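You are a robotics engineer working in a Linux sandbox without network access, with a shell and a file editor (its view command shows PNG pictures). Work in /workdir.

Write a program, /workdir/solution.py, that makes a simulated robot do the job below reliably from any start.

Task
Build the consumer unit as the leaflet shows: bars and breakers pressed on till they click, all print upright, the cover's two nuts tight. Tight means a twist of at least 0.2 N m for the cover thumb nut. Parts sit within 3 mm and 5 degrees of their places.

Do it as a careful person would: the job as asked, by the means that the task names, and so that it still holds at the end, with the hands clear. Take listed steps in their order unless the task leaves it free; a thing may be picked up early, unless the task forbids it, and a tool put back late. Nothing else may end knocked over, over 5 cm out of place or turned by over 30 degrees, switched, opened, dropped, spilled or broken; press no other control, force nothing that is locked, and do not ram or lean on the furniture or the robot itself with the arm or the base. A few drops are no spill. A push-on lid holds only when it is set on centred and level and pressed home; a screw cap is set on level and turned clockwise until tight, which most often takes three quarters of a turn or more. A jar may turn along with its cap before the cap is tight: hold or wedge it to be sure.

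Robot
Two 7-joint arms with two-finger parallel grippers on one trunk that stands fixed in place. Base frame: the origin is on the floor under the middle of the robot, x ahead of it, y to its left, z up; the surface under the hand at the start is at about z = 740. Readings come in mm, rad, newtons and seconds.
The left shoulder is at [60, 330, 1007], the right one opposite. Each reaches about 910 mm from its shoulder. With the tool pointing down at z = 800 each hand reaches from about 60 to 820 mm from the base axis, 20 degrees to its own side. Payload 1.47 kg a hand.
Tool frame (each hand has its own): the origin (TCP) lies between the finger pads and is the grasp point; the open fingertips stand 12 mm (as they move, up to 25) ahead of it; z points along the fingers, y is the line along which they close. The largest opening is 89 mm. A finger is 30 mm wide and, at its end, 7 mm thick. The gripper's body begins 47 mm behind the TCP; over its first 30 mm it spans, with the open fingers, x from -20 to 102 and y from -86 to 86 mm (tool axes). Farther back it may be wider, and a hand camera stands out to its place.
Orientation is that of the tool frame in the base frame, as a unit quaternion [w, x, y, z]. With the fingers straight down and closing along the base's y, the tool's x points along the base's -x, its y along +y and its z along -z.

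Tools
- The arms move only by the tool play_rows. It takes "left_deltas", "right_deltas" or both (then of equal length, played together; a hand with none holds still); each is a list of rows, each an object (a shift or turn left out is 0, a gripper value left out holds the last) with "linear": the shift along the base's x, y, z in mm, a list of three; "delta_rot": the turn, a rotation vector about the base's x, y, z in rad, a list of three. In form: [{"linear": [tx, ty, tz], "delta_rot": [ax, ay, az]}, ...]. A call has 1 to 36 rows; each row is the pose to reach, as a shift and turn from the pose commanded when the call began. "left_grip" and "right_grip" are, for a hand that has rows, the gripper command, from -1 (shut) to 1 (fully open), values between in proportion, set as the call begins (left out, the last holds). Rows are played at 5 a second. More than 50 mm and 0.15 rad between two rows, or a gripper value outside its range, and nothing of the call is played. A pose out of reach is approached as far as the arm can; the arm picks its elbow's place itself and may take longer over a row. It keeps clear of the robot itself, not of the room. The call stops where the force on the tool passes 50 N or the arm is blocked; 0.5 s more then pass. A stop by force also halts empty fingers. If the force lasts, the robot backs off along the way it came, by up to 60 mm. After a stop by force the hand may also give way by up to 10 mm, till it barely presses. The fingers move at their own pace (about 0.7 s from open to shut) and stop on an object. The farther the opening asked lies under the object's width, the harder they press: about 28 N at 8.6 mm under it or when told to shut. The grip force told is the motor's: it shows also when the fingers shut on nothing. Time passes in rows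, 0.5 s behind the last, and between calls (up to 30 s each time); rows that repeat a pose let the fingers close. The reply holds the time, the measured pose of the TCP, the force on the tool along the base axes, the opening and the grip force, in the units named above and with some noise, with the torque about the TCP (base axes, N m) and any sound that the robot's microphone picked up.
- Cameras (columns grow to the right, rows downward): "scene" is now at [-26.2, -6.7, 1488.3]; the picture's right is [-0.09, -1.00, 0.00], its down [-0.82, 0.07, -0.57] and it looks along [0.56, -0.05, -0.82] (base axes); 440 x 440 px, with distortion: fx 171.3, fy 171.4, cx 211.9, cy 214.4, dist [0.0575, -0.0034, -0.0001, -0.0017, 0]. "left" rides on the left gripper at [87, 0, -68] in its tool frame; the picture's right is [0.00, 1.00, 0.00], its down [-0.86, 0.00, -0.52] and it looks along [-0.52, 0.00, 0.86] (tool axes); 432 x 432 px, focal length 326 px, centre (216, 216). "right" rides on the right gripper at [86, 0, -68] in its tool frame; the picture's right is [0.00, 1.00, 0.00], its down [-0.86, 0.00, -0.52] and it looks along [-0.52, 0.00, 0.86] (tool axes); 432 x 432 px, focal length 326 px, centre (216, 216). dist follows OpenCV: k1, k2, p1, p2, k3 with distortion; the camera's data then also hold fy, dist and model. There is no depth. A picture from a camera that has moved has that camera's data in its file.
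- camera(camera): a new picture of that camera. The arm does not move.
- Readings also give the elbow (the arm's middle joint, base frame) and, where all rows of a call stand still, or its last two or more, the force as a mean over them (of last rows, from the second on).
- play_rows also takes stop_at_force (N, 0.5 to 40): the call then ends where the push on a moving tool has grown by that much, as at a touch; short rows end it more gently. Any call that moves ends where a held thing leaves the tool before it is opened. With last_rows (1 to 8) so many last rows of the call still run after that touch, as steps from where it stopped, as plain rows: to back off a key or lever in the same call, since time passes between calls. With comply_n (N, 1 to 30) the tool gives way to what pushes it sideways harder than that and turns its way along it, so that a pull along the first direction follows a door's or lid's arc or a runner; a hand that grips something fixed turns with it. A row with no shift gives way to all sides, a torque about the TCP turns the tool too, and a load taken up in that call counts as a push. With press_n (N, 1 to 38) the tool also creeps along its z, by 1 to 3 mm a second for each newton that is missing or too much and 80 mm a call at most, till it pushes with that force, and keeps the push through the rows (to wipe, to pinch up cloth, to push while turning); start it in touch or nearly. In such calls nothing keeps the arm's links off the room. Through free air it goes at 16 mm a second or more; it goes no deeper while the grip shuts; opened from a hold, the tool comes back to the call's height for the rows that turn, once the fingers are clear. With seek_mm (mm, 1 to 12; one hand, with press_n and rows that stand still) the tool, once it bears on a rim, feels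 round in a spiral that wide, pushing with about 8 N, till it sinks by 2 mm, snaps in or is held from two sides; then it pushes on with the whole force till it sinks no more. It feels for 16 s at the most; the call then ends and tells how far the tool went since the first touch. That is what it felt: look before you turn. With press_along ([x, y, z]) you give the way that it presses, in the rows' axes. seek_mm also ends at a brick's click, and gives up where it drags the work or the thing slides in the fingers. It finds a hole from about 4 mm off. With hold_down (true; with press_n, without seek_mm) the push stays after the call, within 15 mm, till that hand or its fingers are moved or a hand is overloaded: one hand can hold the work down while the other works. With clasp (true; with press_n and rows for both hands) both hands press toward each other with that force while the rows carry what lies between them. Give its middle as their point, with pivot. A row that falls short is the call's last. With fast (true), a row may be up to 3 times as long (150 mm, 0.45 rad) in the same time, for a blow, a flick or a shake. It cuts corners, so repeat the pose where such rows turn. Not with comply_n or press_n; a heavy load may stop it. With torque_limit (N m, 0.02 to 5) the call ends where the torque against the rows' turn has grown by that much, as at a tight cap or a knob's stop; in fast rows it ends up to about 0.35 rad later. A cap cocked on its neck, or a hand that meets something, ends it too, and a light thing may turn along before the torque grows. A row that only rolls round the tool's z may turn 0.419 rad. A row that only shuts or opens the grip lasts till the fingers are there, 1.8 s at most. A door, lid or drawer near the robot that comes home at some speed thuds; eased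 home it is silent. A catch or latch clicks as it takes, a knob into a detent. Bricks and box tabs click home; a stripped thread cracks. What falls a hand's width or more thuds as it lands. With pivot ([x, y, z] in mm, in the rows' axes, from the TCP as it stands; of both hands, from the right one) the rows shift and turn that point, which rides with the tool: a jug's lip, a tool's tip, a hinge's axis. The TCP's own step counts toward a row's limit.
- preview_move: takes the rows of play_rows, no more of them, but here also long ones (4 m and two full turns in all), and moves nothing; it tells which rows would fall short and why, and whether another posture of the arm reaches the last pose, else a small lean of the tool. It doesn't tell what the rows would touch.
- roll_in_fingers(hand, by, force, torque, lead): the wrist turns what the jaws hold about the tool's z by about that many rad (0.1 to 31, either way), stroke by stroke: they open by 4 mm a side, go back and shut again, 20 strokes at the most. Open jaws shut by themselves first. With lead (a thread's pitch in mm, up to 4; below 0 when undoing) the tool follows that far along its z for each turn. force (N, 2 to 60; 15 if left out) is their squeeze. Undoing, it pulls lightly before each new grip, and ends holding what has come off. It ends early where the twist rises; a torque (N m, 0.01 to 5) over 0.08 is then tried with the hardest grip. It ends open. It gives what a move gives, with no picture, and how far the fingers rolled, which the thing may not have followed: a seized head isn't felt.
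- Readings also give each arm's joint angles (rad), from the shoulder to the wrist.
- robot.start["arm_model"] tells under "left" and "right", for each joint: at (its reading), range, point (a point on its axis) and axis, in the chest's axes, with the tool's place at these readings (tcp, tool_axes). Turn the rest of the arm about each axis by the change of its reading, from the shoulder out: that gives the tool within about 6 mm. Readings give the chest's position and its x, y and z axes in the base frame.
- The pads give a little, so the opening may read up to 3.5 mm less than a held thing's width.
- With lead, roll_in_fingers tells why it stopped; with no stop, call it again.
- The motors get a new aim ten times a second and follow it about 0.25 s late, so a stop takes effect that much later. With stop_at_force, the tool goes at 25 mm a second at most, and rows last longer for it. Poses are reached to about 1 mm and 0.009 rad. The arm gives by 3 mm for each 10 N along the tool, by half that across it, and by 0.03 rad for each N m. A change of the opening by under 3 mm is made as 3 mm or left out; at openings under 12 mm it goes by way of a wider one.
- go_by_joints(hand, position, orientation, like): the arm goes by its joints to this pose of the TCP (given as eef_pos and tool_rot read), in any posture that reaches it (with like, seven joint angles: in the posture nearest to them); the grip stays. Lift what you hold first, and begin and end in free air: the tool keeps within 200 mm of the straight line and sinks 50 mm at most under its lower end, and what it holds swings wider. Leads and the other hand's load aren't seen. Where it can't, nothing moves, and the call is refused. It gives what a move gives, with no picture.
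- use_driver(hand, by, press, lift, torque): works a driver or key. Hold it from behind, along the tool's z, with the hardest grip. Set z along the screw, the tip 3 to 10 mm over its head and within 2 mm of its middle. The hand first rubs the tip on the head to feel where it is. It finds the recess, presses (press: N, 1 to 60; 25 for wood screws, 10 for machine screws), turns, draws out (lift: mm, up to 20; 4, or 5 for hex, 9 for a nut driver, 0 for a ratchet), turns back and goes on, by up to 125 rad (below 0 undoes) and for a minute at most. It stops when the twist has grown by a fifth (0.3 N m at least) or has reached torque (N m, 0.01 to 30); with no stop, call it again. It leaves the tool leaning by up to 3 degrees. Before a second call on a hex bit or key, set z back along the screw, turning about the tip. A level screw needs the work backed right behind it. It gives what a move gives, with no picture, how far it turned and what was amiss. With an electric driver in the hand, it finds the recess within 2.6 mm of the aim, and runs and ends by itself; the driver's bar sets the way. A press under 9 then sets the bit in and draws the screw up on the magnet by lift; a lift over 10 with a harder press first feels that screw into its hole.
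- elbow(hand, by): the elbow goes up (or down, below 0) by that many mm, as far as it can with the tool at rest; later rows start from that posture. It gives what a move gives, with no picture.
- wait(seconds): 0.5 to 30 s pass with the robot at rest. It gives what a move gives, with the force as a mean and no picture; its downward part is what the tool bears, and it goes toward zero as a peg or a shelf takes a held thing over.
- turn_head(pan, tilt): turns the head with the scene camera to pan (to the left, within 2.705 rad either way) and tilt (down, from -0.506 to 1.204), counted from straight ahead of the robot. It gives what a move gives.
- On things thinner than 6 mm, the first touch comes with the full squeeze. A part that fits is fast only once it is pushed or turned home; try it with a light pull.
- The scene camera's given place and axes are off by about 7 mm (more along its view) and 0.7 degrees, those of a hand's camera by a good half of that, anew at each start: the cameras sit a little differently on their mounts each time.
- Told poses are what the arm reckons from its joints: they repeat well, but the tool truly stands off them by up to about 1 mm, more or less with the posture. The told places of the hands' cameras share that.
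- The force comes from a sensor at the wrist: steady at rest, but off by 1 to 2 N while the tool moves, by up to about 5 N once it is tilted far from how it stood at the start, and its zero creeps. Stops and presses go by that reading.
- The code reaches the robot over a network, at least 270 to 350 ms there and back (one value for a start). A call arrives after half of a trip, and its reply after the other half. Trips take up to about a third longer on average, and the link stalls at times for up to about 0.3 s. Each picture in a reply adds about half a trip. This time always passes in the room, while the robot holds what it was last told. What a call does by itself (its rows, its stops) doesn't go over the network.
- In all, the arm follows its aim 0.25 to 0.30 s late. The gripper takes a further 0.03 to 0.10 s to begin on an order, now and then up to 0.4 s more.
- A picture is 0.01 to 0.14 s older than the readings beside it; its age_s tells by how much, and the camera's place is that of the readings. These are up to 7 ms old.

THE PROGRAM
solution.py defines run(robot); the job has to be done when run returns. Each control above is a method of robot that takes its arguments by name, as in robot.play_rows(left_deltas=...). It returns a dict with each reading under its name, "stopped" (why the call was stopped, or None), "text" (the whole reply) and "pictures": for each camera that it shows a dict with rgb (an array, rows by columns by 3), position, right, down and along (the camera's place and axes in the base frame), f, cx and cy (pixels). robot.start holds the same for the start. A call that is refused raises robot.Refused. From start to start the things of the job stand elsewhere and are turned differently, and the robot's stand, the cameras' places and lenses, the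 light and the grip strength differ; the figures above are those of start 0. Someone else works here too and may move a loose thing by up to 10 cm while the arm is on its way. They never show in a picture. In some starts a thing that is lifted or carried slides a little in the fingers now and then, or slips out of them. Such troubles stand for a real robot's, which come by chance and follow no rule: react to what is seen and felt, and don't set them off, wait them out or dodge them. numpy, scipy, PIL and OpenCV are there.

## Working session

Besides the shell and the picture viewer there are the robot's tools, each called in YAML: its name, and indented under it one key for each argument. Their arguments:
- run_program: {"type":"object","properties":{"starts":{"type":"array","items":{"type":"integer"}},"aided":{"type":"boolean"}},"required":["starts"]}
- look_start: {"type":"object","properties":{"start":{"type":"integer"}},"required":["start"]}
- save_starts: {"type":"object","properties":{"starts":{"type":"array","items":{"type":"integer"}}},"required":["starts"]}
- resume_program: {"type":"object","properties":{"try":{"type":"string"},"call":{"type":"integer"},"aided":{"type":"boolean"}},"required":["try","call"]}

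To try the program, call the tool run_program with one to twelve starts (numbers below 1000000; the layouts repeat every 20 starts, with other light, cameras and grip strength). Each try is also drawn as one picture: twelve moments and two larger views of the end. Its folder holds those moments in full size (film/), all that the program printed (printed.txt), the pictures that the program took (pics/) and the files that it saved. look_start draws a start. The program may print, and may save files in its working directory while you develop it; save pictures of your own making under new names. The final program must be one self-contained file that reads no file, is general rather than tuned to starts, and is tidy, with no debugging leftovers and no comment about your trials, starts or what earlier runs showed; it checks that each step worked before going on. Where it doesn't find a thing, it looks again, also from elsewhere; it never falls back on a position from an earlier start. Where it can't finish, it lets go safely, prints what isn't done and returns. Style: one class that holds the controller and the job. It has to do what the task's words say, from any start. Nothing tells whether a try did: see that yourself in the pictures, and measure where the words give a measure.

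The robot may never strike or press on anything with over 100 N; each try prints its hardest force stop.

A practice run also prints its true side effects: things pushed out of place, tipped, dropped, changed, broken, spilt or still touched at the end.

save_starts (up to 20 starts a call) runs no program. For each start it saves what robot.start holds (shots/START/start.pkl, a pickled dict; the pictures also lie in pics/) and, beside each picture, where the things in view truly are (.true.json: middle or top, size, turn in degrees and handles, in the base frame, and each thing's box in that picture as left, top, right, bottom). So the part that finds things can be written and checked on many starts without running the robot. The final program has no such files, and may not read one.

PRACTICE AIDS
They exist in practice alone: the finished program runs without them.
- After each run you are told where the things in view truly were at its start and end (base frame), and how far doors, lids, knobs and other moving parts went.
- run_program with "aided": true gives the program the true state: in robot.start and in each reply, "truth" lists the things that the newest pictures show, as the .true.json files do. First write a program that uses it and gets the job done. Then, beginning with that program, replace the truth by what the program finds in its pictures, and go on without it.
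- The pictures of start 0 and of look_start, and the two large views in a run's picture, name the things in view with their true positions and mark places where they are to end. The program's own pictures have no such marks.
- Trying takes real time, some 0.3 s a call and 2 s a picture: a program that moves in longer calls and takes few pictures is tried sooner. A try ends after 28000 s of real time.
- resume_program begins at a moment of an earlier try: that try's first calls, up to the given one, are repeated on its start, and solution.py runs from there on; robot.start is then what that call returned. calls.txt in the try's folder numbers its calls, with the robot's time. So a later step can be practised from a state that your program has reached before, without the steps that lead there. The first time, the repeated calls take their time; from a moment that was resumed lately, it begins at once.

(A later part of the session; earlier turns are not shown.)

```bash
cd /workdir; cat src/p1* src/p2*
```

```text
"""Builds the consumer unit: three bars, seven modules, the cover and its two nuts.

Every thing is modelled as a few boxes. The same model serves to find it in the
hand cameras' pictures, to measure its pose from its edges, to choose grasps and
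to keep the arms clear of it. Lengths are in mm, angles in rad; a pose is a 4x4
matrix, and a box is the 4x4 map of the cube [-1, 1]^3.
"""
import contextlib
import functools
import itertools
from types import SimpleNamespace

import cv2
import numpy as np
from scipy.optimize import linear_sum_assignment
from scipy.spatial.transform import Rotation

cv2.setNumThreads(1)

X, Y, Z = np.eye(3)
HANDS = ("left", "right")
OTHER = {"left": "right", "right": "left"}


# ---------------------------------------------------------------- geometry

def dot(a, b):
    return np.sum(a * b, axis=-1)


def length(v):
    return np.linalg.norm(v, axis=-1)


def unit(v):
    return v / np.maximum(length(v), 1e-12)[..., None]


def turn(axis, angle):
    """Rotation matrices about unit axes; both arguments broadcast."""
    angle = np.asarray(angle, float)[..., None, None]
    cross = np.cross(np.asarray(axis, float)[..., None, :], -np.eye(3))
    return np.eye(3) + np.sin(angle) * cross + (1 - np.cos(angle)) * (cross @ cross)


def turn_vector(rotation):
    return Rotation.from_matrix(rotation).as_rotvec()


def squared(matrix):
    """The rotation nearest to a matrix."""
    u, _, v = np.linalg.svd(matrix)
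    return u @ v


def rotate(rotation, v):
    return (rotation @ np.asarray(v, float)[..., None])[..., 0]


def frame(rotation=np.eye(3), position=(0, 0, 0)):
    rotation, position = np.asarray(rotation, float), np.asarray(position, float)
    pose = np.zeros(np.broadcast_shapes(rotation.shape[:-2], position.shape[:-1]) + (4, 4))
    pose[..., :3, :3], pose[..., :3, 3], pose[..., 3, 3] = rotation, position, 1
    return pose


def shift(v):
    return frame(position=v)


def spin(axis, angle, about=(0, 0, 0)):
    """The pose change that turns about an axis through a point."""
    rotation = turn(axis, angle)
    return frame(rotation, about - rotate(rotation, about))


def place(pose, points):
    return rotate(pose[..., :3, :3], points) + pose[..., :3, 3]


def inverse(pose):
    return np.linalg.inv(pose)


def apart(a, b, point=(0, 0, 0)):
    """How far two poses put a point apart, and the angle between them."""
    return length(place(a, point) - place(b, point)), length(turn_vector(a[:3, :3] @ b[:3, :3].T))


def angle_about(axis, p, q):
    """The turn about an axis that brings p toward q."""
    return np.arctan2(dot(axis, np.cross(p, q)), dot(p, q) - dot(axis, p) * dot(axis, q))


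def angles_for(h, axis, p, value):
    """The two turns of p about an axis after which h . p equals a value (NaN if none)."""
    fixed = dot(h, axis) * dot(axis, p)
    a, b = dot(h, p) - fixed, dot(h, np.cross(axis, p))
    cosine = (value - fixed) / np.maximum(np.hypot(a, b), 1e-9)
    spread = np.where(abs(cosine) <= 1, np.arccos(np.clip(cosine, -1, 1)), np.nan)
    return np.arctan2(b, a) + np.stack([spread, -spread])


def box(x0, x1, y0, y1, z0, z1):
    low, high = np.array([x0, y0, z0], float), np.array([x1, y1, z1], float)
    return frame(np.diag(abs(high - low) / 2), (low + high) / 2)


def beam(a, b, half_width, half_thickness, side=X, overhang=0.0):
    """Boxes that run from a to b, with their width as nearly along `side` as can be."""
    a, b = np.asarray(a, float), np.asarray(b, float)
    along = unit(b - a)
    normal = unit(np.cross(along, side) + 1e-6)
    columns = [np.cross(normal, along) * half_width, normal * half_thickness,
               (b - a) / 2 + along * overhang]
    return frame(np.stack(columns, -1), (a + b) / 2)


def extent(boxes):
    """Half the size of the boxes along the axes of the frame they are given in."""
    return abs(boxes[..., :3, :3]).sum(-1)


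def lowest(boxes):
    return (boxes[..., 2, 3] - extent(boxes)[..., 2]).min(-1)


def separation(a, b):
    """A lower bound on the distance of paired boxes; below zero they overlap."""
    edges_a, edges_b = a[:, :3, :3], b[:, :3, :3]
    axes_a, axes_b = unit(edges_a.swapaxes(1, 2)), unit(edges_b.swapaxes(1, 2))
    crossed = np.cross(axes_a[:, :, None], axes_b[:, None]).reshape(-1, 9, 3)
    axes = np.concatenate([axes_a, axes_b, unit(crossed + 1e-9)], 1)
    between = abs(axes @ (b[:, :3, 3:] - a[:, :3, 3:]))[..., 0]
    return (between - abs(axes @ edges_a).sum(-1) - abs(axes @ edges_b).sum(-1)).max(-1)


def clearance(movers, obstacles, cap=20.0):
    """For each set of boxes (..., n, 4, 4), its distance from the obstacles, up to a cap."""
    sets = movers.reshape((-1,) + movers.shape[-3:])
    result = np.full(len(sets), float(cap))
    centres, halves = obstacles[:, :3, 3].astype("f4"), extent(obstacles).astype("f4")
    for first in range(0, len(sets), 64):
        chunk = sets[first:first + 64]
        own_centres, own_halves = chunk[..., :3, 3].astype("f4"), extent(chunk).astype("f4")
        near = np.ones(chunk.shape[:2] + (len(obstacles),), bool)
        for k in range(3):
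            near &= (abs(own_centres[..., k, None] - centres[:, k])
                     < own_halves[..., k, None] + halves[:, k] + cap)
        i, j, k = np.nonzero(near)
        if len(i):
            np.minimum.at(result, first + i, separation(chunk[i, j], obstacles[k]))
    return result.reshape(movers.shape[:-3])


def hidden(points, eye, boxes, skin=0.25):
    """Which points have a box between them and the eye; the boxes' outer skin is clear."""
    if not len(points):
        return np.zeros(0, bool)
    middle = points.mean(0)
    sight = eye - middle
    offsets = boxes[:, :3, 3] - middle
    nearest = np.clip(offsets @ sight / (sight @ sight), 0, 1)[:, None] * sight
    boxes = boxes[length(offsets - nearest) < length(extent(boxes)) + length(points - middle).max()]
    into = inverse(boxes).astype("f4")
    bound = np.maximum(1 - skin / np.linalg.norm(boxes[:, :3, :3], axis=1), 0.01)[..., None].astype("f4")
    start = into[:, :3, :3] @ points.T.astype("f4") + into[:, :3, 3:]
    way = place(into, eye).astype("f4")[..., None] - start
    way[way == 0] = 1e-9
    a, b = (-bound - start) / way, (bound - start) / way
    enter, leave = np.minimum(a, b).max(1), np.maximum(a, b).min(1)
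    return ((leave > np.maximum(enter, 0)) & (enter < 1)).any(0)


# ---------------------------------------------------------------- models

# The ranges of hue (degrees), saturation and brightness in which each material shows.
COLOURS = {
    "white": ((-180, 180), (0, 0.15), (0.35, 9)), "black": ((10, 60), (0, 0.36), (0, 0.38)),
    "hole": ((-180, 180), (0, 1), (0, 0.3)), "wood": ((32, 42), (0.22, 0.4), (0.45, 1.1)),
    "red": ((-6, 12), (0.42, 1), (0.25, 9)), "orange": ((19, 27), (0.48, 1), (0.25, 9)),
    "yellow": ((42, 51), (0.45, 1), (0.35, 9)), "brass": ((34, 58), (0.44, 1), (0.25, 9)),
    "green": ((85, 145), (0.25, 1), (0.15, 9)), "blue": ((215, 240), (0.25, 1), (0.2, 9)),
    "purple": ((262, 300), (0.2, 1), (0.2, 9)),
}
UPRIGHT = [np.eye(3)]
ON_A_SIDE = list(turn(Y, [np.pi / 2, -np.pi / 2]))
ON_AN_END = list(turn(X, [np.pi / 2, -np.pi / 2]))
FULL_OPENING = 88.9


def ring(centre, axis, radius, count=16):
    """Points on a circle and its direction at each."""
    spokes = rotate(turn(axis, np.arange(count) * 2 * np.pi / count), np.roll(axis, 1))
    return centre + radius * spokes, np.cross(axis, spokes)


def line(a, b, count):
    """Points on a straight edge and its direction at each."""
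    points = np.linspace(a, b, count)
    return points, np.tile(unit(points[-1] - points[0]), (count, 1))


def make_shape(parts, rests, step, marks=(), box_edges=True, **traits):
    """Samples the visible edges and faces of a union of (material, box) parts.

    A later part covers an earlier one, and parts 1 mm thin are only paint. `marks` are
    further edges and `rests` the rotations in which the thing can lie on the table.
    Its traits are: `pinches`, the (box, axis) pairs that it may be gripped across;
    `slides`, sideways offsets of the fingers there; `yaws`, the range in which it may be
    turned on the table; `twins`, in how many turns it fits its place; and `entry`, the
    height above its place from which it passes close by other things.
    """
    boxes = np.array([b for _, b in parts])
    materials = np.array(["air"] + [m for m, _ in parts])
    into = inverse(boxes)[:, None]

    def material_at(points):
        inside = (abs(place(into, points)) <= 1).all(-1)
        return materials[(inside * np.arange(1, len(boxes) + 1)[:, None]).max(0)]

    def spread(half):
        count = max(1, round(2 * length(half) / step))
        return ((np.arange(count) + 0.5) / count * 2 - 1)[:, None] * half

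    def inset(half):
        span = max(length(half) - 1.8, 0)
        return np.linspace(-span, span, 2 + int(span / step))[:, None] * unit(half)

    edges, faces = list(marks), []
    for material, b in parts:
        centre = b[:3, 3]
        for k in range(3):
            u, v, w = np.roll(b[:3, :3].T, k, axis=0)
            for su, sv in itertools.product((-1, 1), repeat=2):
                points = centre + su * u + sv * v + spread(w)
                around = np.array([material_at(points + 0.3 * (i * unit(u) + j * unit(v)))
                                   for i, j in ((1, 1), (1, -1), (-1, -1), (-1, 1))])
                air = (around == "air").sum(0)
                mixed = ((around != "air") & (around != material)).any(0)
                points = points[(air == 3) | (mixed & (air > 0))]
                if box_edges:
                    edges.append((points, np.tile(unit(w), (len(points), 1))))
            for side in (w, -w):
                points = centre + side + (inset(u)[:, None] + inset(v)).reshape(-1, 3)
                points = points[(material_at(points + 0.3 * unit(side)) == "air")
                                & (material_at(points - 0.3 * unit(side)) == material)]
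                if min(length(u), length(v)) > 2.2 and (material in COLOURS or material == "paint"):
                    faces.append((points, np.tile(unit(side), (len(points), 1)),
                                  np.full(len(points), material, "U8")))
    edge_points, edge_ways = map(np.concatenate, zip(*edges))
    distinct = np.sort(np.unique(np.round(edge_points, 1), axis=0, return_index=True)[1])
    face_points, face_normals, face_materials = map(np.concatenate, zip(*faces))
    volumes = abs(np.linalg.det(boxes))
    solid = np.array([np.linalg.norm(b[:3, :3], axis=0).min() > 0.51 for b in boxes])
    return SimpleNamespace(
        **{"slides": [0], "yaws": (-np.pi, np.pi), "twins": 1, **traits},
        parts=parts, boxes=boxes[solid], rests=rests, box_edges=box_edges, grasps=None,
        centre=volumes @ boxes[:, :3, 3] / volumes.sum(), radius=length(edge_points[:, :2]).max(),
        edges=edge_points[distinct], edge_ways=edge_ways[distinct],
        faces=face_points, normals=face_normals, materials=face_materials)


def module_shape(width):
    """A breaker or switch: x across the rail's slot, the toggle toward -y, z up."""
    w = width / 2
    body, nose = box(-w, w, -40, 40, 5, 44), box(-w, w, -22.5, 22.5, 44, 62)
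    parts = [("white", body), ("white", nose),
             ("white", box(-w, w, -40, -18.5, 0, 5)), ("white", box(-w, w, 18.5, 40, 0, 5)),
             ("paint", box(2.5 - w, w - 2.5, -21, -10, 62, 70)),
             ("paint", box(0.8 - w, w - 0.8, 4, 21.7, 61, 62))]
    return make_shape(parts, UPRIGHT + ON_A_SIDE + ON_AN_END, 3.0, entry=25, pinches=[
        (nose, 1), (body, 1), (body, 0),
        (box(-w, w, -40, -23, 0, 44), 2), (box(-w, w, 23, 40, 0, 44), 2)])


def terminal_shape():
    body = box(-40, 40, -7, 7, 0, 16)
    parts = [("paint", body), ("metal", box(-34, 34, -4, 4, 16, 25))]
    screws = [ring(np.array([x, 0, 27]), Z, 2.85, 10) for x in np.arange(-27.5, 28, 11)]
    return make_shape(parts, UPRIGHT + ON_AN_END[:1], 3.0, screws, twins=2, entry=12,
                      pinches=[(body, 1), (body, 0), (box(-34, 34, -4, 4, 0, 27), 2)])


def busbar_shape():
    body = box(-80, 80, -6, 6, 0, 20)
    teeth = [("copper", box(x - 4.5, x + 4.5, -3, 3, 20, 27)) for x in range(-72, 73, 18)]
    return make_shape([("paint", body)] + teeth, UPRIGHT + ON_AN_END[:1], 3.0, twins=2, entry=12,
                      pinches=[(body, 1), (box(-76, 76, -5, 5, 0, 27), 2)])


def nut_shape():
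    parts = [("brass", box(-12.2, 12.2, -4.6, 4.6, 0, 16)), ("brass", box(-4.6, 4.6, -12.2, 12.2, 0, 16)),
             ("brass", box(-9.2, 9.2, -9.2, 9.2, 0, 16)), ("hole", box(-2.3, 2.3, -2.3, 2.3, 15, 16))]
    rings = [ring(15.6 * Z, Z, 12.8, 28), ring(0.5 * Z, Z, 12.8, 28), ring(16 * Z, Z, 3, 10)]
    across = box(-NUT_WIDTH / 2, NUT_WIDTH / 2, -1.5, 1.5, 5.5, NUT_HEIGHT)
    return make_shape(parts, UPRIGHT, 3.0, rings, box_edges=False, yaws=(0, 0), twins=8, entry=11, slides=[-10, 0, 10],
                      pinches=[(spin(Z, k * np.pi / 8) @ across, 0) for k in range(8)])


def cover_shape():
    ribs = [box(-80, 80, y - 6, y + 6, 3, 21) for y in (42, -58)]
    parts = [("white", box(-118, 118, 15.5, 100, 0, 3)), ("white", box(-118, 118, -100, -31.5, 0, 3)),
             ("white", box(-118, -82, -31.5, 15.5, 0, 3)), ("white", box(82, 118, -31.5, 15.5, 0, 3)),
             ("yellow", box(-75, 75, -89, -77, 2, 3))] + [("grey", rib) for rib in ribs]
    rings = [ring(np.array([x, 0, 3]), Z, 4, 10) for x in (-STUD_X, STUD_X)]
    return make_shape(parts, UPRIGHT, 5.0, rings, entry=28, pinches=[(ribs[0], 1)])


def base_shape(added=()):
    """The base and the parts added to it: x runs toward the main switch, y toward the terminal bars."""
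    parts = [("white", box(-115, 115, -97, 97, 0, 3)), ("metal", box(-81.8, 81.8, -25.5, 9.5, 11.2, 12.3))]
    rings = []
    for s in (-1, 1):
        parts += [("white", box(-118, 118, s * 97, s * 100, 0, RIM)),
                  ("white", box(s * 115, s * 118, -97, 97, 0, RIM)),
                  ("black", box(s * 81.8, s * 86.4, -27.5, 11.5, 3, 29.5)),
                  ("black", box(s * 80.8, s * 83.3, -64.7, -48.8, 3, 11.7)),
                  ("black", box(s * 67, s * 80.8, -64.7, -62.2, 3, 11.7))]
        for x in (-52, 52):
            parts.append(("black", box(x + s * 40.8, x + s * 43.3, 47.8, 68.2, 3, 11.7)))
            parts += [("black", box(x + s * 27, x + s * 40.8, y, y + 2.5, 3, 11.7)) for y in (47.8, 65.7)]
        rings += [ring(np.array([x, s * y, 28]), Y, 12) for x in (-70, 0, 70) for y in (97, 100.4)]
    for name, kind in KINDS.items():
        if name in BARS:
            x, y, half = kind.seat[0], kind.seat[1], (80, 6) if name == "busbar" else (40, 7)
            parts.append((kind.paint, box(x - half[0], x + half[0], y - half[1], y + half[1], 2.3, 3.3)))
        elif name in MODULES:
            x, half = kind.seat[0], 17 if kind.shape == "double" else 8
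            parts.append((kind.paint, box(x - half, x + half, -6.7, 3.9, 12, 13)))
    shape = make_shape(parts + list(added), UPRIGHT, 6.0, rings)
    posts = [box(x - r, x + r, -r, r, 3, top) for x in (-STUD_X, STUD_X) for r, top in ((5.3, RIM), (3, STUD_TOP))]
    shape.boxes = np.concatenate([shape.boxes, posts])
    return shape


def leaflet_shape():
    """A board that faces the robot and leans back over its foot, with bare table before it."""
    parts = [("wood", box(-260, 260, -125, -100, -0.9, 0)), ("foot", box(-210, 210, -94, 96.5, 0, 2)),
             ("white", beam((0, -95, 1), (0, 93, 264), 210, 1))]
    parts += [("wood", box(s * 215, s * 260, -100, 0, -0.9, 0)) for s in (-1, 1)]
    marks = [line((-208, -96.5, 1), (208, -96.5, 1), 50)]
    for x in (-210.3, 210.3):
        marks += [line((x, -90, 2), (x, 94, 2), 20), line((x, -93, 6), (x, 90, 262), 30)]
    return make_shape(parts, UPRIGHT, 12.0, marks, box_edges=False, yaws=(-2.6, -0.5))


def finger_tip(opening):
    """How far the fingertips stand ahead of the TCP."""
    return np.sqrt(55 ** 2 - (opening / 2 - 9) ** 2) - 29.2


def finger_outline(opening):
    """The edges that the fully open fingers show their camera, in the tool's frame."""
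    w, lines = opening / 2, []
    for s in (-1, 1):
        lines += [line((16, s * (w + 3), 9.5), (16, s * (w + 6), 9.5), 6),
                  line((16, s * (w + 6.7), 7.5), (16, s * (w + 6.7), -2.5), 10),
                  line((-10, s * w, 10.85), (10, s * w, 10.85), 12),
                  line((-14.6, s * w, 6), (-14.6, s * w, -14), 14)]
    return tuple(map(np.concatenate, zip(*lines)))


def gripper_boxes(opening):
    """The gripper in its tool frame: two pads first, then the rest from front to back."""
    w, tip = opening / 2, finger_tip(opening)
    elbow_y, elbow_z = 52 + 0.7 * w, -44 - 0.013 * w * w
    sides = [[box(-15, 15, s * w, s * (w + 7), tip - 42, tip),
              box(-8, 8, s * (w + 7), s * (w + 14.5), tip - 42, tip - 9),
              box(-14, 14, s * (w + 1), s * (w + 20), -50, tip - 40),
              beam((0, s * (w + 14), tip - 46), (0, s * elbow_y, elbow_z), 11, 7, overhang=3)] for s in (-1, 1)]
    return np.array([b for pair in zip(*sides) for b in pair] + [
        box(-25, 33, -55, 55, -100, -47), box(-9, 9, -elbow_y - 4, elbow_y + 4, -90, elbow_z),
        box(74, 110, -15, 15, -101, -66), box(33, 80, -7, 7, -128, -90), box(-58, -25, -22, 22, -123, -81),
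        box(-39, 39, -53, 53, -150, -100), box(-43, 43, -43, 43, -200, -150)])


def make_grasps(shape):
    """Tool poses in a shape's frame at which the pads bear well on one of its pinches.

    Grasps of one group differ only a little in where they take hold.
    """
    def grid(u, v, inset, spacing, most):
        rows = []
        for half in (u, v):
            span = max(length(half) - inset, 0)
            count = min(2 * round(span / spacing) + 1, most)
            rows.append(np.linspace(-span, span, count)[:, None] * unit(half) * (count > 1))
        return (rows[0][:, None] + rows[1]).reshape(-1, 3)

    found, turns = [], np.arange(24) * np.pi / 12
    for b, k in shape.pinches:
        closing, u, v = np.roll(b[:3, :3].T, -k, axis=0)
        width, area = 2 * length(closing), 4 * length(u) * length(v)
        tips, spots = b[:3, 3] + grid(u, v, 1.5, 3.7, 15), b[:3, 3] + grid(u, v, 0.8, 1.6, 61)
        boxes = gripper_boxes(width + 0.6)
        for y, angle, slide in itertools.product((unit(closing), -unit(closing)), turns, shape.slides):
            z = turn(y, angle) @ unit(u)
            axes = np.stack([np.cross(y, z), y, z], 1)
            tools = frame(axes, tips + slide * axes[:, 0] - finger_tip(width) * z)
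            local = (spots - tips[:, None]) @ axes
            on_pad = (abs(local[..., 0] - slide) < 15) & (local[..., 2] < 0) & (local[..., 2] > -36)
            bearing = np.minimum(on_pad.mean(1) * area / min(area, 260), 1)
            keep = bearing > 0.4
            keep[keep] = ((clearance(tools[keep, None] @ boxes[:2], shape.boxes, 1) > 0.1)
                          & (clearance(tools[keep, None] @ boxes[2:], shape.boxes, 3) > 2))
            contacts = on_pad[keep] @ spots / on_pad[keep].sum(1)[:, None]
            lever = length(np.cross(contacts - shape.centre, y))
            costs = 2 * (1 - bearing[keep]) ** 2 + (lever / 45) ** 2 + (abs(slide) / 20) ** 2
            groups = 1000 * len(found) + np.round(contacts / 28) @ (100, 10, 1)
            found.append((tools[keep], np.full(keep.sum(), width), contacts, costs, groups))
    fields = ("tools", "widths", "contacts", "costs", "groups")
    return SimpleNamespace(**dict(zip(fields, map(np.concatenate, zip(*found)))))


def subset(grasps, index):
    return SimpleNamespace(**{field: values[[index]] for field, values in vars(grasps).items()})


RIM, STUD_X, STUD_TOP = 54.0, 101.0, 73.0
NOSE_TOP, THREAD_TOP, NUT_WIDTH, NUT_HEIGHT = 69.8, 65.0, 26.4, 16.0
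BARS = ("busbar", "earth bar", "neutral bar")
MODULES = ("main switch", "earth leakage module", "hob breaker", "oven breaker",
           "socket breaker", "fridge breaker", "light breaker")
NUTS = ("first nut", "second nut")

# Every thing's shape, the colour of its painted faces and its place in the base's frame.
KINDS = {name: SimpleNamespace(shape=shape, paint=paint, seat=seat and np.array(seat, float))
         for name, shape, paint, seat in [
    ("leaflet", "leaflet", None, None),
    ("base", "base", None, None),
    ("busbar", "busbar", "orange", (0, -55.5, 3)),
    ("earth bar", "terminal", "green", (52, 58, 3)),
    ("neutral bar", "terminal", "blue", (-52, 58, 3)),
    ("main switch", "double", "red", (63, -8, 7.8)),
    ("earth leakage module", "double", "yellow", (27, -8, 7.8)),
    ("hob breaker", "single", "black", (0, -8, 7.8)),
    ("oven breaker", "single", "purple", (-18, -8, 7.8)),
    ("socket breaker", "single", "blue", (-36, -8, 7.8)),
    ("fridge breaker", "single", "orange", (-54, -8, 7.8)),
    ("light breaker", "single", "green", (-72, -8, 7.8)),
    ("cover", "cover", None, (0, 0, RIM)),
    ("first nut", "nut", None, (STUD_X, 0, THREAD_TOP)),
    ("second nut", "nut", None, (-STUD_X, 0, THREAD_TOP)),
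]}
```

```bash
cd /workdir; cat src/p3* src/p4*
```

```text
# ---------------------------------------------------------------- the robot and the job

TABLE = 740.0
CAMERA = frame(turn(Y, -0.543) @ turn(Z, np.pi / 2), (86.3, 0, -67.4))
WORKSPACE = ((150, -780), (1150, 700))
NO_BOXES = np.zeros((0, 4, 4))
STAND_OFF = 76.0      # from this far back, the camera looks straight at what is to be gripped
CARRY_HEIGHT = 92.0   # above the table, this clears everything but the leaflet
HAND_OVER_COST = 2.5
TIGHT = 0.3           # N m

# How far a pose may be off, along and about three axes, when it is fitted to a picture.
ON_TABLE = (30, 30, 1e-3, 1e-5, 1e-5, 0.5)
NEAR_TABLE = (30, 30, 0.1, 1e-5, 1e-5, 0.5)
IN_HAND = (8, 0.03, 8, 0.001, 0.25, 0.001)
IN_SEAT = (2, 2, 5, 0.1, 0.1, 0.05)
IN_THE_AIR = (5, 5, 5, 0.1, 0.1, 0.1)
GOOD_FIT, FAIR_FIT, POOR_FIT = 0.5, 0.3, 0.2


class Builder:
    """Drives both arms through the job. A step that fails raises RuntimeError."""

    def __init__(self, robot):
        self.robot, self.state = robot, robot.start
        self.arms = {hand: self.read_arm(robot.start, hand) for hand in HANDS}
        self.shapes = {
            "single": module_shape(17.6), "double": module_shape(35.6), "terminal": terminal_shape(),
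            "busbar": busbar_shape(), "nut": nut_shape(), "cover": cover_shape(),
            "base": base_shape(), "leaflet": leaflet_shape()}
        self.table = TABLE
        self.mount = {hand: CAMERA for hand in HANDS}       # each camera's pose on its gripper
        self.gains = {hand: np.ones(3) for hand in HANDS}   # each camera's white balance
        self.poses = {}     # the things that rest on the table
        self.held = {}      # hand -> name, pose in the tool's frame, grasp
        self.lost = {}      # where things were before they went missing
        self.done = []
        self.spots = []     # places where the table has been seen to carry something
        self.clicked = False
        self.random = np.random.default_rng(0)

    # ------------------------------------------------------------ the arms' model

    @staticmethod
    def read_arm(start, hand):
        model = start["arm_model"][hand]
        chest = frame(np.transpose(start["chest axes"]), start["chest position"])
        axes, points = unit(rotate(chest[:3, :3], model["axis"])), place(chest, model["point"])
        wrist_end = points[6] + axes[6] * dot(points[5] - points[6], axes[6])
        links = {2: beam(points[1], points[3], 70, 60, axes[3], 50),
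                 3: beam(points[3], points[4], 70, 55, axes[3], 45),
                 5: beam(points[5], wrist_end, 70, 50, axes[5], 45)}
        return SimpleNamespace(
            at=np.array(model["at"]), limits=np.array(model["range"]), axes=axes, points=points, links=links,
            tool=chest @ frame(squared(np.transpose(model["tool_axes"])), model["tcp"]))

    def joint_motion(self, hand, joint, change):
        return spin(self.arms[hand].axes[joint], change, self.arms[hand].points[joint])

    def forward(self, hand, postures):
        """The tool's pose and the links' boxes at joint angles."""
        arm, motion, links = self.arms[hand], np.eye(4), []
        for joint in range(7):
            motion = motion @ self.joint_motion(hand, joint, postures[..., joint] - arm.at[joint])
            if joint in arm.links:
                links.append(motion @ arm.links[joint])
        return motion @ arm.tool, np.stack(links, -3)

    def postures(self, hand, tools):
        """The joint angles that reach each tool pose, for many angles of the last joint."""
        arm = self.arms[hand]
        w, shoulder, elbow, wrist = arm.axes, arm.points[0], arm.points[3], arm.points[4]
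        upper, fore = elbow - shoulder, wrist - elbow
        d7 = np.linspace(*arm.limits[6], 64) - arm.at[6]
        motion = (tools @ inverse(arm.tool))[:, None] @ self.joint_motion(hand, 6, -d7)
        v = rotate(motion[..., :3, :3].swapaxes(-1, -2), shoulder - motion[..., :3, 3]) - wrist
        d4 = angles_for(upper, w[3], fore, (dot(v, v) - upper @ upper - fore @ fore) / 2)
        d4 = d4[int(upper @ np.cross(w[3], fore) > 0)]
        u = place(self.joint_motion(hand, 3, -d4), shoulder) - wrist
        d6 = angles_for(w[4], w[5], v, dot(w[4], u))
        d5 = angle_about(w[4], rotate(turn(w[5], d6), v), u)
        rest = motion[..., :3, :3] @ (turn(w[3], d4) @ turn(w[4], d5) @ turn(w[5], d6)).swapaxes(-1, -2)
        third = rotate(rest, w[2])
        d2 = angles_for(w[0], w[1], w[2], dot(w[0], third))
        d1 = angle_about(w[0], rotate(turn(w[1], d2), w[2]), third)
        second = rotate(turn(w[1], -d2), rotate(turn(w[0], -d1), rotate(rest, w[1])))
        changes = np.stack(np.broadcast_arrays(d1, d2, angle_about(w[2], w[1], second), d4, d5, d6, d7), -1)
        middle = arm.limits.mean(1)
        angles = (arm.at + changes - middle + np.pi) % (2 * np.pi) - np.pi + middle
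        return np.moveaxis(angles, 2, 0).reshape(len(tools), -1, 7)

    def strain(self, hand, postures):
        """A posture's cost: near its limits, stretched out or with the elbow swung aside."""
        limits = self.arms[hand].limits
        margin = np.minimum(postures - limits[:, 0], limits[:, 1] - postures)
        cost = (10 * (np.maximum(0.5 - margin, 0) ** 2).sum(-1) + 8 * np.maximum(0.95 - postures[..., 3], 0) ** 2
                + 0.5 * postures[..., 2] ** 2 + 0.2 * postures[..., 4] ** 2)
        return np.where(margin.min(-1) > 0.15, cost, np.inf)

    def reach(self, hand, tools, hovers=None):
        """The cost of reaching each tool pose straight from its hover, and the posture there."""
        costs, chosen, now = [np.zeros(0)], [np.zeros((0, 7))], self.joints(hand)
        obstacles = self.obstacles()
        for first in range(0, len(tools), 40):
            postures = self.postures(hand, tools[first:first + 40])
            cost = self.strain(hand, postures) + 0.03 * np.nan_to_num((postures - now) ** 2).sum(-1)
            best = np.arange(len(cost)), cost.argmin(1)
            cost, posture = cost[best], np.nan_to_num(postures[best])
            cost[clearance(self.forward(hand, posture)[1], obstacles, 12) < 10] = np.inf
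            if hovers is not None:
                postures = self.postures(hand, hovers[first:first + 40])
                change = np.nan_to_num((postures - posture[:, None]) ** 2).sum(-1)
                extra = np.where(change < 1.5, 0.3 * self.strain(hand, postures) + change, np.inf)
                best = best[0], extra.argmin(1)
                cost, posture = cost + extra[best], np.nan_to_num(postures[best])
            costs.append(cost)
            chosen.append(posture)
        return np.concatenate(costs), np.concatenate(chosen)

    # ------------------------------------------------------------ what is where

    def tool(self, hand):
        quaternion = np.roll(self.state[hand + "_tool_rot"], -1)
        return frame(Rotation.from_quat(quaternion).as_matrix(), self.state[hand + "_eef_pos"])

    def joints(self, hand):
        return np.array(self.state[hand + "_joint angles"], float)

    def width(self, hand):
        return self.state[hand + "_width"]

    def force(self, hand):
        return np.array(self.state.get(hand + "_mean force") or self.state[hand + "_force"], float)

    def shape(self, name):
        return self.shapes[KINDS[name].shape]

    def hand_boxes(self, hand):
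        """The gripper and what it holds, in the tool's frame."""
        boxes = gripper_boxes(self.width(hand))
        if hand not in self.held:
            return boxes
        return np.concatenate([boxes, self.held[hand].pose @ self.shape(self.held[hand].name).boxes])

    def arm_boxes(self, hand, postures):
        tools, links = self.forward(hand, postures)
        return np.concatenate([tools[..., None, :, :] @ self.hand_boxes(hand), links], -3)

    def solids(self, *without):
        """The boxes of the things at rest."""
        return np.concatenate([NO_BOXES] + [pose @ self.shape(name).boxes
                                            for name, pose in self.poses.items() if name not in without])

    def obstacles(self, *without):
        """The table and the things on it; till the leaflet is found, all the room it could take."""
        boxes = [box(-200, 1500, -1200, 1200, self.table - 100, self.table)]
        if "leaflet" in self.poses:
            boxes.append(self.poses["leaflet"] @ beam((0, -95, 1), (0, 93, 264), 216, 7, overhang=6))
        else:
            boxes.append(box(600, 1500, -1200, 1200, self.table, self.table + 270))
        return np.concatenate([boxes, self.solids(*without)])

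    # ------------------------------------------------------------ moving

    def command(self, control, **arguments):
        """Calls one of the robot's controls and tells why it was stopped, if it was."""
        self.state = getattr(self.robot, control)(**arguments)
        self.clicked |= any(line.startswith("heard") and ("snap" in line or "click" in line)
                            for line in self.state["text"].splitlines())
        self.check_grips()
        return self.state["stopped"]

    def nudge(self, hand, way, swing=(0, 0, 0), step=30.0, roll=0.12, delay=0, hold=0, **options):
        """Shifts and turns the tool along a straight line, with still rows before and after."""
        way, swing = np.asarray(way, float), np.asarray(swing, float)
        count = int(np.clip(np.ceil(max(length(way) / step, length(swing) / roll)), 1, 36 - delay - hold))
        rows = [{"linear": (share * way).tolist(), "delta_rot": (share * swing).tolist()}
                for share in np.clip(np.arange(1 - delay, count + hold + 1) / count, 0, 1)]
        return self.command("play_rows", **{hand + "_deltas": rows}, **options)

    def glide(self, hand, goal, gain=1.0, **options):
        now = self.tool(hand)
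        way, swing = goal[:3, 3] - now[:3, 3], turn_vector(goal[:3, :3] @ now[:3, :3].T)
        return self.nudge(hand, gain * way, gain * swing, **options)

    def settle(self, hand, goal, point=(0, 0, 0), within=0.35):
        """Corrects the tool's pose till a point that rides with it is at its goal."""
        for _ in range(5):
            distance, angle = apart(self.tool(hand), goal, point)
            if distance < within and angle < 0.02 * within:
                break
            self.glide(hand, goal, 1.0 if distance > 2 else 0.8, step=10, hold=1)
        if apart(self.tool(hand), goal, point)[0] > 2.5:
            raise RuntimeError("the hand does not get to its place")

    @staticmethod
    def grip(hand, opening):
        return {hand + "_grip": float(np.clip(2 * opening / FULL_OPENING - 1, -1, 1))}

    def open_to(self, hand, opening):
        self.nudge(hand, (0, 0, 0), **self.grip(hand, opening))

    def check_grips(self):
        """Raises if a part has left the fingers, and notes where to look for it."""
        for hand, held in list(self.held.items()):
            if abs(self.width(hand) - held.grasp.widths[0] + 1) > 4:
                self.lost[held.name] = self.tool(hand)[:3, 3]
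                del self.held[hand]
                raise RuntimeError("it slipped out of the fingers")

    def route(self, hand, goal):
        """Postures by way of which the arm gets to a goal clear of everything."""
        start, limits = self.joints(hand), self.arms[hand].limits
        obstacles = np.concatenate([self.obstacles(), self.arm_boxes(OTHER[hand], self.joints(OTHER[hand]))])

        def room(postures):
            return clearance(self.arm_boxes(hand, postures), obstacles, 20)

        def clear(a, b):
            path = np.linspace(a, b, int(abs(b - a).max() / 0.05) + 3)
            allowed = np.minimum(ends[0] + 40 * length(path - start), ends[1] + 40 * length(path - goal))
            return (room(path) > np.minimum(allowed, 18) - 2).all()

        ends = room(np.array([start, goal]))
        if ends[1] < 1:
            raise RuntimeError("there is no room for the arm")
        if clear(start, goal):
            return [goal]
        detours = self.random.normal((0, -0.2, 0, 0, 0, 0, 0), (0.25, 0.2, 0.1, 0.25, 0.1, 0.3, 0.1), (90, 7))
        vias = start + self.random.choice((0, 0.5, 1), (90, 1)) * (goal - start) + detours
        vias = np.clip(vias[np.argsort(length(detours))], limits[:, 0] + 0.2, limits[:, 1] - 0.2)
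        leaving, arriving = [], []
        for via in vias[room(vias) > 18]:
            out, back = clear(start, via), clear(via, goal)
            if out and back:
                return [via, goal]
            leaving += [via] * int(out)
            arriving += [via] * int(back)
        for a, b in itertools.product(leaving[:8], arriving[:8]):
            if clear(a, b):
                return [a, b, goal]
        raise RuntimeError("there is no clear way for the arm")

    def swing(self, hand, goal, tool=None, splits=3):
        """Goes straight in joint space, in legs along which the tool stays near a straight line."""
        path = np.linspace(self.joints(hand), goal, 9)
        tools = self.forward(hand, path)[0]
        tool, points = tools[-1] if tool is None else tool, tools[:, :3, 3]
        straight = (length(points - np.linspace(points[0], points[-1], 9)).max() < 150
                    and points[:, 2].min() > points[[0, -1], 2].min() - 35)
        if straight or not splits:
            try:
                stopped = self.command(
                    "go_by_joints", hand=hand, position=tool[:3, 3].tolist(), like=goal.tolist(),
                    orientation=np.roll(Rotation.from_matrix(tool[:3, :3]).as_quat(), 1).tolist())
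                if stopped:
                    raise RuntimeError(f"the arm was stopped: {stopped}")
                return
            except self.robot.Refused:
                if not splits:
                    raise
        self.swing(hand, path[4], None, splits - 1)
        self.swing(hand, goal, tool, splits - 1)

    def travel(self, hand, posture, tool=None, make_way=True):
        """Takes an arm through free air to a posture, after the other one has made way."""
        other = OTHER[hand]
        path = self.arm_boxes(hand, np.linspace(self.joints(hand), posture, 8))
        if make_way and clearance(path, self.arm_boxes(other, self.joints(other)), 70).min() < 70:
            self.park(other)
        *vias, goal = self.route(hand, posture)
        for via in vias:
            self.swing(hand, via)
        self.swing(hand, goal, tool)

    def go_to(self, hand, tool, onward=None, make_way=True):
        """Travels to a tool pose, in a posture from which the arm can glide on to another."""
        cost, posture = self.reach(hand, tool[None]) if onward is None else self.reach(hand, onward[None], tool[None])
        if not np.isfinite(cost[0]):
            raise RuntimeError("a pose is out of reach")
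        self.travel(hand, posture[0], tool, make_way)

    def park(self, hand):
        side = 1 if hand == "left" else -1
        tool = frame(turn(Z, 0.5 * side) @ turn(X, np.pi), (360, 470 * side, self.table + 300))
        if apart(self.tool(hand), tool)[0] > 20:
            self.go_to(hand, tool, make_way=False)

    # ------------------------------------------------------------ seeing

    def shoot(self, hand):
        """A picture with the tool's pose and the parts of the robot that may block the view."""
        self.command("wait", seconds=0.5)
        picture = self.robot.camera(camera=hand)["pictures"][hand]
        rgb, f, other = np.asarray(picture["rgb"], np.uint8), picture["f"], OTHER[hand]
        blockers = [self.tool(hand) @ gripper_boxes(self.width(hand))[:8],
                    self.tool(other) @ gripper_boxes(self.width(other)), self.forward(other, self.joints(other))[1]]
        return SimpleNamespace(
            hand=hand, rgb=rgb.astype("f4"), tool=self.tool(hand), blockers=np.concatenate(blockers),
            lens=np.array([[f, 0, picture["cx"] - 0.5], [0, f, picture["cy"] - 0.5], [0, 0, 1]]),
            level=max(np.percentile(rgb.max(-1), 90), 1.0))

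    def camera(self, shot):
        return shot.tool @ self.mount[shot.hand]

    def project(self, shot, points):
        """The pixels of points, and their depths."""
        camera = self.camera(shot)
        rays = (points - camera[:3, 3]) @ camera[:3, :3] @ shot.lens.T
        return rays[..., :2] / np.maximum(rays[..., 2:], 1), rays[..., 2]

    def in_sight(self, shot, points, solids):
        """Which points lie in the picture with neither the solids nor the robot before them."""
        pixels, depth = self.project(shot, points)
        seen = (depth > 20) & (pixels > 4).all(1) & (pixels < shot.rgb.shape[0] - 5).all(1)
        eye = self.camera(shot)[:3, 3]
        seen[seen] = ~hidden(points[seen], eye, solids)
        seen[seen] = ~hidden(points[seen], eye, shot.blockers, skin=-1.8)
        return seen

    @staticmethod
    def sample(shot, pixels):
        pixels = np.asarray(pixels, np.float32)
        flat = pixels.reshape(len(pixels), -1, 2)
        colours = cv2.remap(shot.rgb, flat, None, cv2.INTER_LINEAR, borderMode=cv2.BORDER_REPLICATE)
        return colours.reshape(pixels.shape[:-1] + (3,))

    def balanced(self, shot, colours):
        """Colours without the camera's cast, on a scale where the picture's bright parts are 1."""
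        return colours * (self.gains[shot.hand] / shot.level).astype("f4")

    @staticmethod
    def likeness(colours, material):
        """How well balanced colours match a material, from 0 to 1."""
        low, high = np.float32(COLOURS[material]).T
        hsv = cv2.cvtColor(colours.reshape(1, -1, 3), cv2.COLOR_RGB2HSV)[0]
        off = hsv - (low + high) / 2
        off[:, 0] = ((off[:, 0] + 180) % 360 - 180) * (hsv[:, 1] > 0.14)
        off = np.maximum(abs(off) - (high - low) / 2, 0) / np.float32((0.3 * (high - low)[0], 0.07, 0.07))
        return np.exp(-0.5 * dot(off, off)).reshape(colours.shape[:-1])

    def find_edges(self, shot, points, ways, reach):
        """For points on model edges, the picture's nearest strong edge within a reach in pixels.

        Gives the edges' normals in the picture, the offsets along them and the contrasts.
        """
        pixels = self.project(shot, points)[0]
        along = unit(self.project(shot, points + 0.1 * ways)[0] - pixels)
        normals = along[:, ::-1] * (1, -1)
        steps = np.arange(-reach - 1, reach + 1.01, 0.5)
        across = pixels[:, None] + normals[:, None] * steps[:, None]
        profile = sum(self.sample(shot, across + k * along[:, None]) for k in (-1.2, 0, 1.2)) / 3
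        slope = length(profile[:, 2:] - profile[:, :-2])
        before, at, after = slope[:, :-2], slope[:, 1:-1], slope[:, 2:]
        steps = steps[2:-2]
        merit = np.sqrt(at) * (at >= before) * (at >= after) * np.exp(-0.5 * (steps / reach) ** 2)
        best = np.arange(len(points)), merit.argmax(1)
        bend = np.minimum(before[best] - 2 * at[best] + after[best], -1e-6)
        offsets = steps[best[1]] + 0.25 * np.clip((before[best] - after[best]) / bend, -1, 1)
        contrast = (merit[best] > 0) * at[best] / (profile.mean((1, 2)) + 0.25 * shot.level)
        return normals, offsets, contrast

    def edge_equations(self, shot, points, ways, reach):
        """Robustly weighted edge offsets, and their change per mm that each point moves."""
        normals, offsets, contrast = self.find_edges(shot, points, ways, reach)
        pixels = self.project(shot, points)[0]
        rates = np.stack([dot(self.project(shot, points + 0.01 * axis)[0] - pixels, normals) / 0.01
                          for axis in (X, Y, Z)], 1)
        weights = np.clip((contrast - 0.03) / 0.09, 0, 1)
        return rates, offsets, weights

    @staticmethod
    def solve(rows, offsets, weights, reach, prior, drift):
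        """One robust least-squares step, drawn back by the prior against the drift so far."""
        step = np.zeros(rows.shape[1])
        for scale in (reach, reach / 2.5, reach / 5):
            trust = weights / (1 + ((offsets - rows @ step) / scale) ** 2) ** 2
            normal = (rows.T * trust) @ rows + np.diag(prior)
            step = np.linalg.solve(normal, (rows.T * trust) @ offsets - prior * drift)
        return step

    @staticmethod
    def motion_rows(rates, points, axes, pivot):
        """The offsets' change with a shift along, and a turn about, axes through a pivot."""
        return np.hstack([rates @ axes, np.cross(points - pivot, rates) @ axes])

    @staticmethod
    def nudged(pose, step, axes, pivot):
        angle = axes @ step[3:]
        return shift(axes @ step[:3]) @ spin(unit(angle), length(angle), pivot) @ pose

    def fit(self, shape, pose, shots, others, slack=ON_TABLE, axes=np.eye(3), reaches=(5, 3, 2)):
        """Moves a shape till its edges lie on those in the pictures.

        `slack` tells how far it may be off along and about the axes; `others` may hide it.
        """
        drift, seen = np.zeros(6), None
        for reach in reaches:
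            points, ways = place(pose, shape.edges), rotate(pose[:3, :3], shape.edge_ways)
            if seen is None or reach == reaches[-1]:
                solids = np.concatenate([pose @ shape.boxes, others])
                seen = [self.in_sight(shot, points, solids) for shot in shots]
            found = [(points[s],) + self.edge_equations(shot, points[s], ways[s], reach)
                     for shot, s in zip(shots, seen) if s.any()]
            if not found:
                break
            points, rates, offsets, weights = map(np.concatenate, zip(*found))
            pivot = place(pose, shape.centre)
            step = self.solve(self.motion_rows(rates, points, axes, pivot), offsets, weights,
                              reach, np.asarray(slack) ** -2.0, drift)
            pose, drift = self.nudged(pose, step, axes, pivot), drift + step
        return pose

    def judge(self, shape, pose, shots, others, paints):
        """How well the pictures bear out a shape at a pose.

        Gives the share of it in view, the share of its edges found and, for each paint,
        how well its colours match.
        """
        solids = np.concatenate([pose @ shape.boxes, others])
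        points, ways = place(pose, shape.edges), rotate(pose[:3, :3], shape.edge_ways)
        faces, normals = place(pose, shape.faces), rotate(pose[:3, :3], shape.normals)
        hits, colours, materials, share = [], [], [], 0.0
        for shot in shots:
            eye = self.camera(shot)[:3, 3]
            seen = self.in_sight(shot, points, solids)
            if seen.sum() < 8:
                continue
            share = max(share, seen.sum() / (~hidden(points, eye, pose @ shape.boxes)).sum())
            _, offsets, contrast = self.find_edges(shot, points[seen], ways[seen], 2)
            hits.append(np.clip((contrast - 0.03) / 0.05, 0, 1) * np.exp(-0.5 * (offsets / 0.9) ** 2))
            seen = dot(unit(eye - faces), normals) > 0.35
            seen[seen] = self.in_sight(shot, faces[seen], solids)
            if seen.any():
                colours.append(self.balanced(shot, self.sample(shot, self.project(shot, faces[seen])[0])))
                materials.append(shape.materials[seen])
        if not colours:
            return 0.0, 0.0, dict.fromkeys(paints, 0.0)
        colours, materials = np.concatenate(colours), np.concatenate(materials)
        match = {}
        for paint in paints:
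            fits = [self.likeness(colours[materials == m], paint if m == "paint" else m).mean()
                    for m in np.unique(materials)]
            match[paint] = np.exp(np.log(np.maximum(fits, 0.01)).mean())
            if paint and "paint" not in materials:
                match[paint] *= 0.5
        return share, np.concatenate(hits).mean(), match

    def overhead(self, shots, weights, area, height, cell):
        """The pictures laid onto a level plane: their colours, and their edges by doubled angle."""
        plane = np.array([[cell, 0, area[0, 0]], [0, cell, area[0, 1]], [0, 0, height], [0, 0, 1]])
        size = tuple(int(n) + 1 for n in (area[1] - area[0]) / cell)
        colours, edges = np.zeros(size[::-1] + (3,), "f4"), np.zeros(size[::-1] + (2,), "f4")
        total = np.full(size[::-1] + (1,), 1e-6, "f4")
        for shot, weight in zip(shots, weights):
            camera = self.camera(shot)
            warp = dict(M=shot.lens @ inverse(camera)[:3] @ plane, dsize=size,
                        flags=cv2.INTER_LINEAR | cv2.WARP_INVERSE_MAP)
            blur = 0.35 * cell * shot.lens[0, 0] / abs(camera[2, 3] - height)
            view = cv2.warpPerspective(self.balanced(shot, cv2.GaussianBlur(shot.rgb, None, blur)), **warp)
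            weight = cv2.erode(cv2.warpPerspective(weight, **warp), None)[..., None]
            logs = cv2.log(view + 0.2)
            gx, gy = cv2.Sobel(logs, -1, 1, 0, scale=1 / 8), cv2.Sobel(logs, -1, 0, 1, scale=1 / 8)
            add = np.ones((1, 3), "f4")
            xx, xy, yy = (cv2.transform(product, add) for product in (gx * gx, gx * gy, gy * gy))
            edges += weight * np.dstack([xx - yy, 2 * xy]) / (xx + yy + 0.006)[..., None]
            colours += weight * view
            total += weight
        return colours / total, cv2.GaussianBlur(edges / total, None, 0.7)

    def view_weights(self, shot):
        """Favours the pixels that look straight down, and leaves out the fingers and the known things."""
        camera, size = self.camera(shot), shot.rgb.shape[0]
        columns, rows = np.meshgrid(*[np.linspace(0, size - 1, 24)] * 2)
        rays = unit(np.dstack([columns, rows, np.ones_like(rows)]) @ inverse(shot.lens).T @ camera[:3, :3].T)
        weights = cv2.resize(np.clip(-rays[..., 2], 0, 1).astype("f4") ** 8, (size, size))
        corners = np.array(list(itertools.product((-1, 1), repeat=3)))
        for solid in np.concatenate([shot.blockers[:8], self.solids()]):
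            pixels, depths = self.project(shot, place(solid, corners))
            if depths.min() > 5:
                cv2.fillConvexPoly(weights, cv2.convexHull(pixels.astype(np.int32)), 0)
        return weights

    def lying(self, shape, rest, position=(0, 0), yaw=0.0, ground=0.0):
        """The pose of a shape that rests on the table with its centre over a position."""
        pose = frame(turn(Z, yaw) @ rest)
        pose[:2, 3] = position - place(pose, shape.centre)[:2]
        pose[2, 3] = self.table + ground - lowest(pose @ shape.boxes)
        return pose

    def template(self, shape, rest):
        """The level edges and the faces that a resting shape shows from above, about its centre."""
        def some(mask, count):
            own = np.flatnonzero(mask)
            return own[np.linspace(0, len(own) - 1, min(len(own), count)).astype(int)]

        pose = self.lying(shape, rest)
        solids, sky = pose @ shape.boxes, np.array([0, 0, 1e5])
        points, ways = place(pose, shape.edges), rotate(rest, shape.edge_ways)
        level = (abs(ways[:, 2]) < 0.1) & (points[:, 2] < self.table + 100)
        if shape.box_edges:
            level &= ~hidden(points + 0.1 * Z, sky, solids, skin=-0.01)
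        level = some(level, min(90, int(20 + 0.7 * shape.radius)))
        faces = place(pose, shape.faces)
        top = (rotate(rest, shape.normals)[:, 2] > 0.3) & (faces[:, 2] < self.table + 100)
        top &= ~hidden(faces, sky, solids)
        spots = [[(faces[i], m) for i in some(top & (shape.materials == m), 14)]
                 for m in np.unique(shape.materials[top])]
        return points[level], np.arctan2(ways[level, 1], ways[level, 0]), sum(spots, [])

    def propose(self, shape, rest, paints, views, area, count, ground):
        """The likeliest poses of a resting shape, by sliding its template over overhead views."""
        cell = 3.0 if shape.radius < 100 else 6.0
        points, angles, spots = self.template(shape, rest)
        reach = int(max(length(points[:, :2]).max(), *(length(p[:2]) for p, _ in spots)) / cell) + 2
        responses = {}

        def response(height, key):
            level = round((height - self.table + ground) / 6) * 6
            if (level, key) not in responses:
                colours, edges = views(self.table + level, cell)
                if isinstance(key, str):
                    match = np.max([self.likeness(colours, m) for m in (paints if key == "paint" else [key])], 0)
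                else:
                    match = -edges @ np.float32([np.cos(key * np.pi / 6), np.sin(key * np.pi / 6)])
                responses[level, key] = np.pad((100 * match).astype(np.int16), reach)
            return responses[level, key]

        def mean(entries, rotation):
            total = 0
            for point, key in entries:
                layer = response(point[2], key)
                i, j = np.round(rotation[:2] @ point / cell).astype(int) + reach
                total = total + layer[j:j + len(layer) - 2 * reach, i:i + layer.shape[1] - 2 * reach]
            return np.maximum(total, 0) * np.float32(0.01 / len(entries))

        best, best_yaw = -1, 0
        for yaw in np.arange(shape.yaws[0], shape.yaws[1] + 1e-6, np.pi / (reach + 8)):
            bins = (np.round((angles + yaw) * 12 / np.pi).astype(int) % 12).tolist()
            score = mean(list(zip(points, bins)), turn(Z, yaw)) * mean(spots, turn(Z, yaw))
            best_yaw = np.where(score > best, np.float32(yaw), best_yaw)
            best = np.maximum(best, score)
        rows, columns = np.nonzero((best == cv2.dilate(best, np.ones((9, 9), np.uint8))) & (best > 0.04))
        order = np.argsort(-best[rows, columns])[:count]
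        return [self.lying(shape, rest, area[0] + cell * np.array([i, j]), best_yaw[j, i], ground)
                for j, i in zip(rows[order], columns[order])]
```

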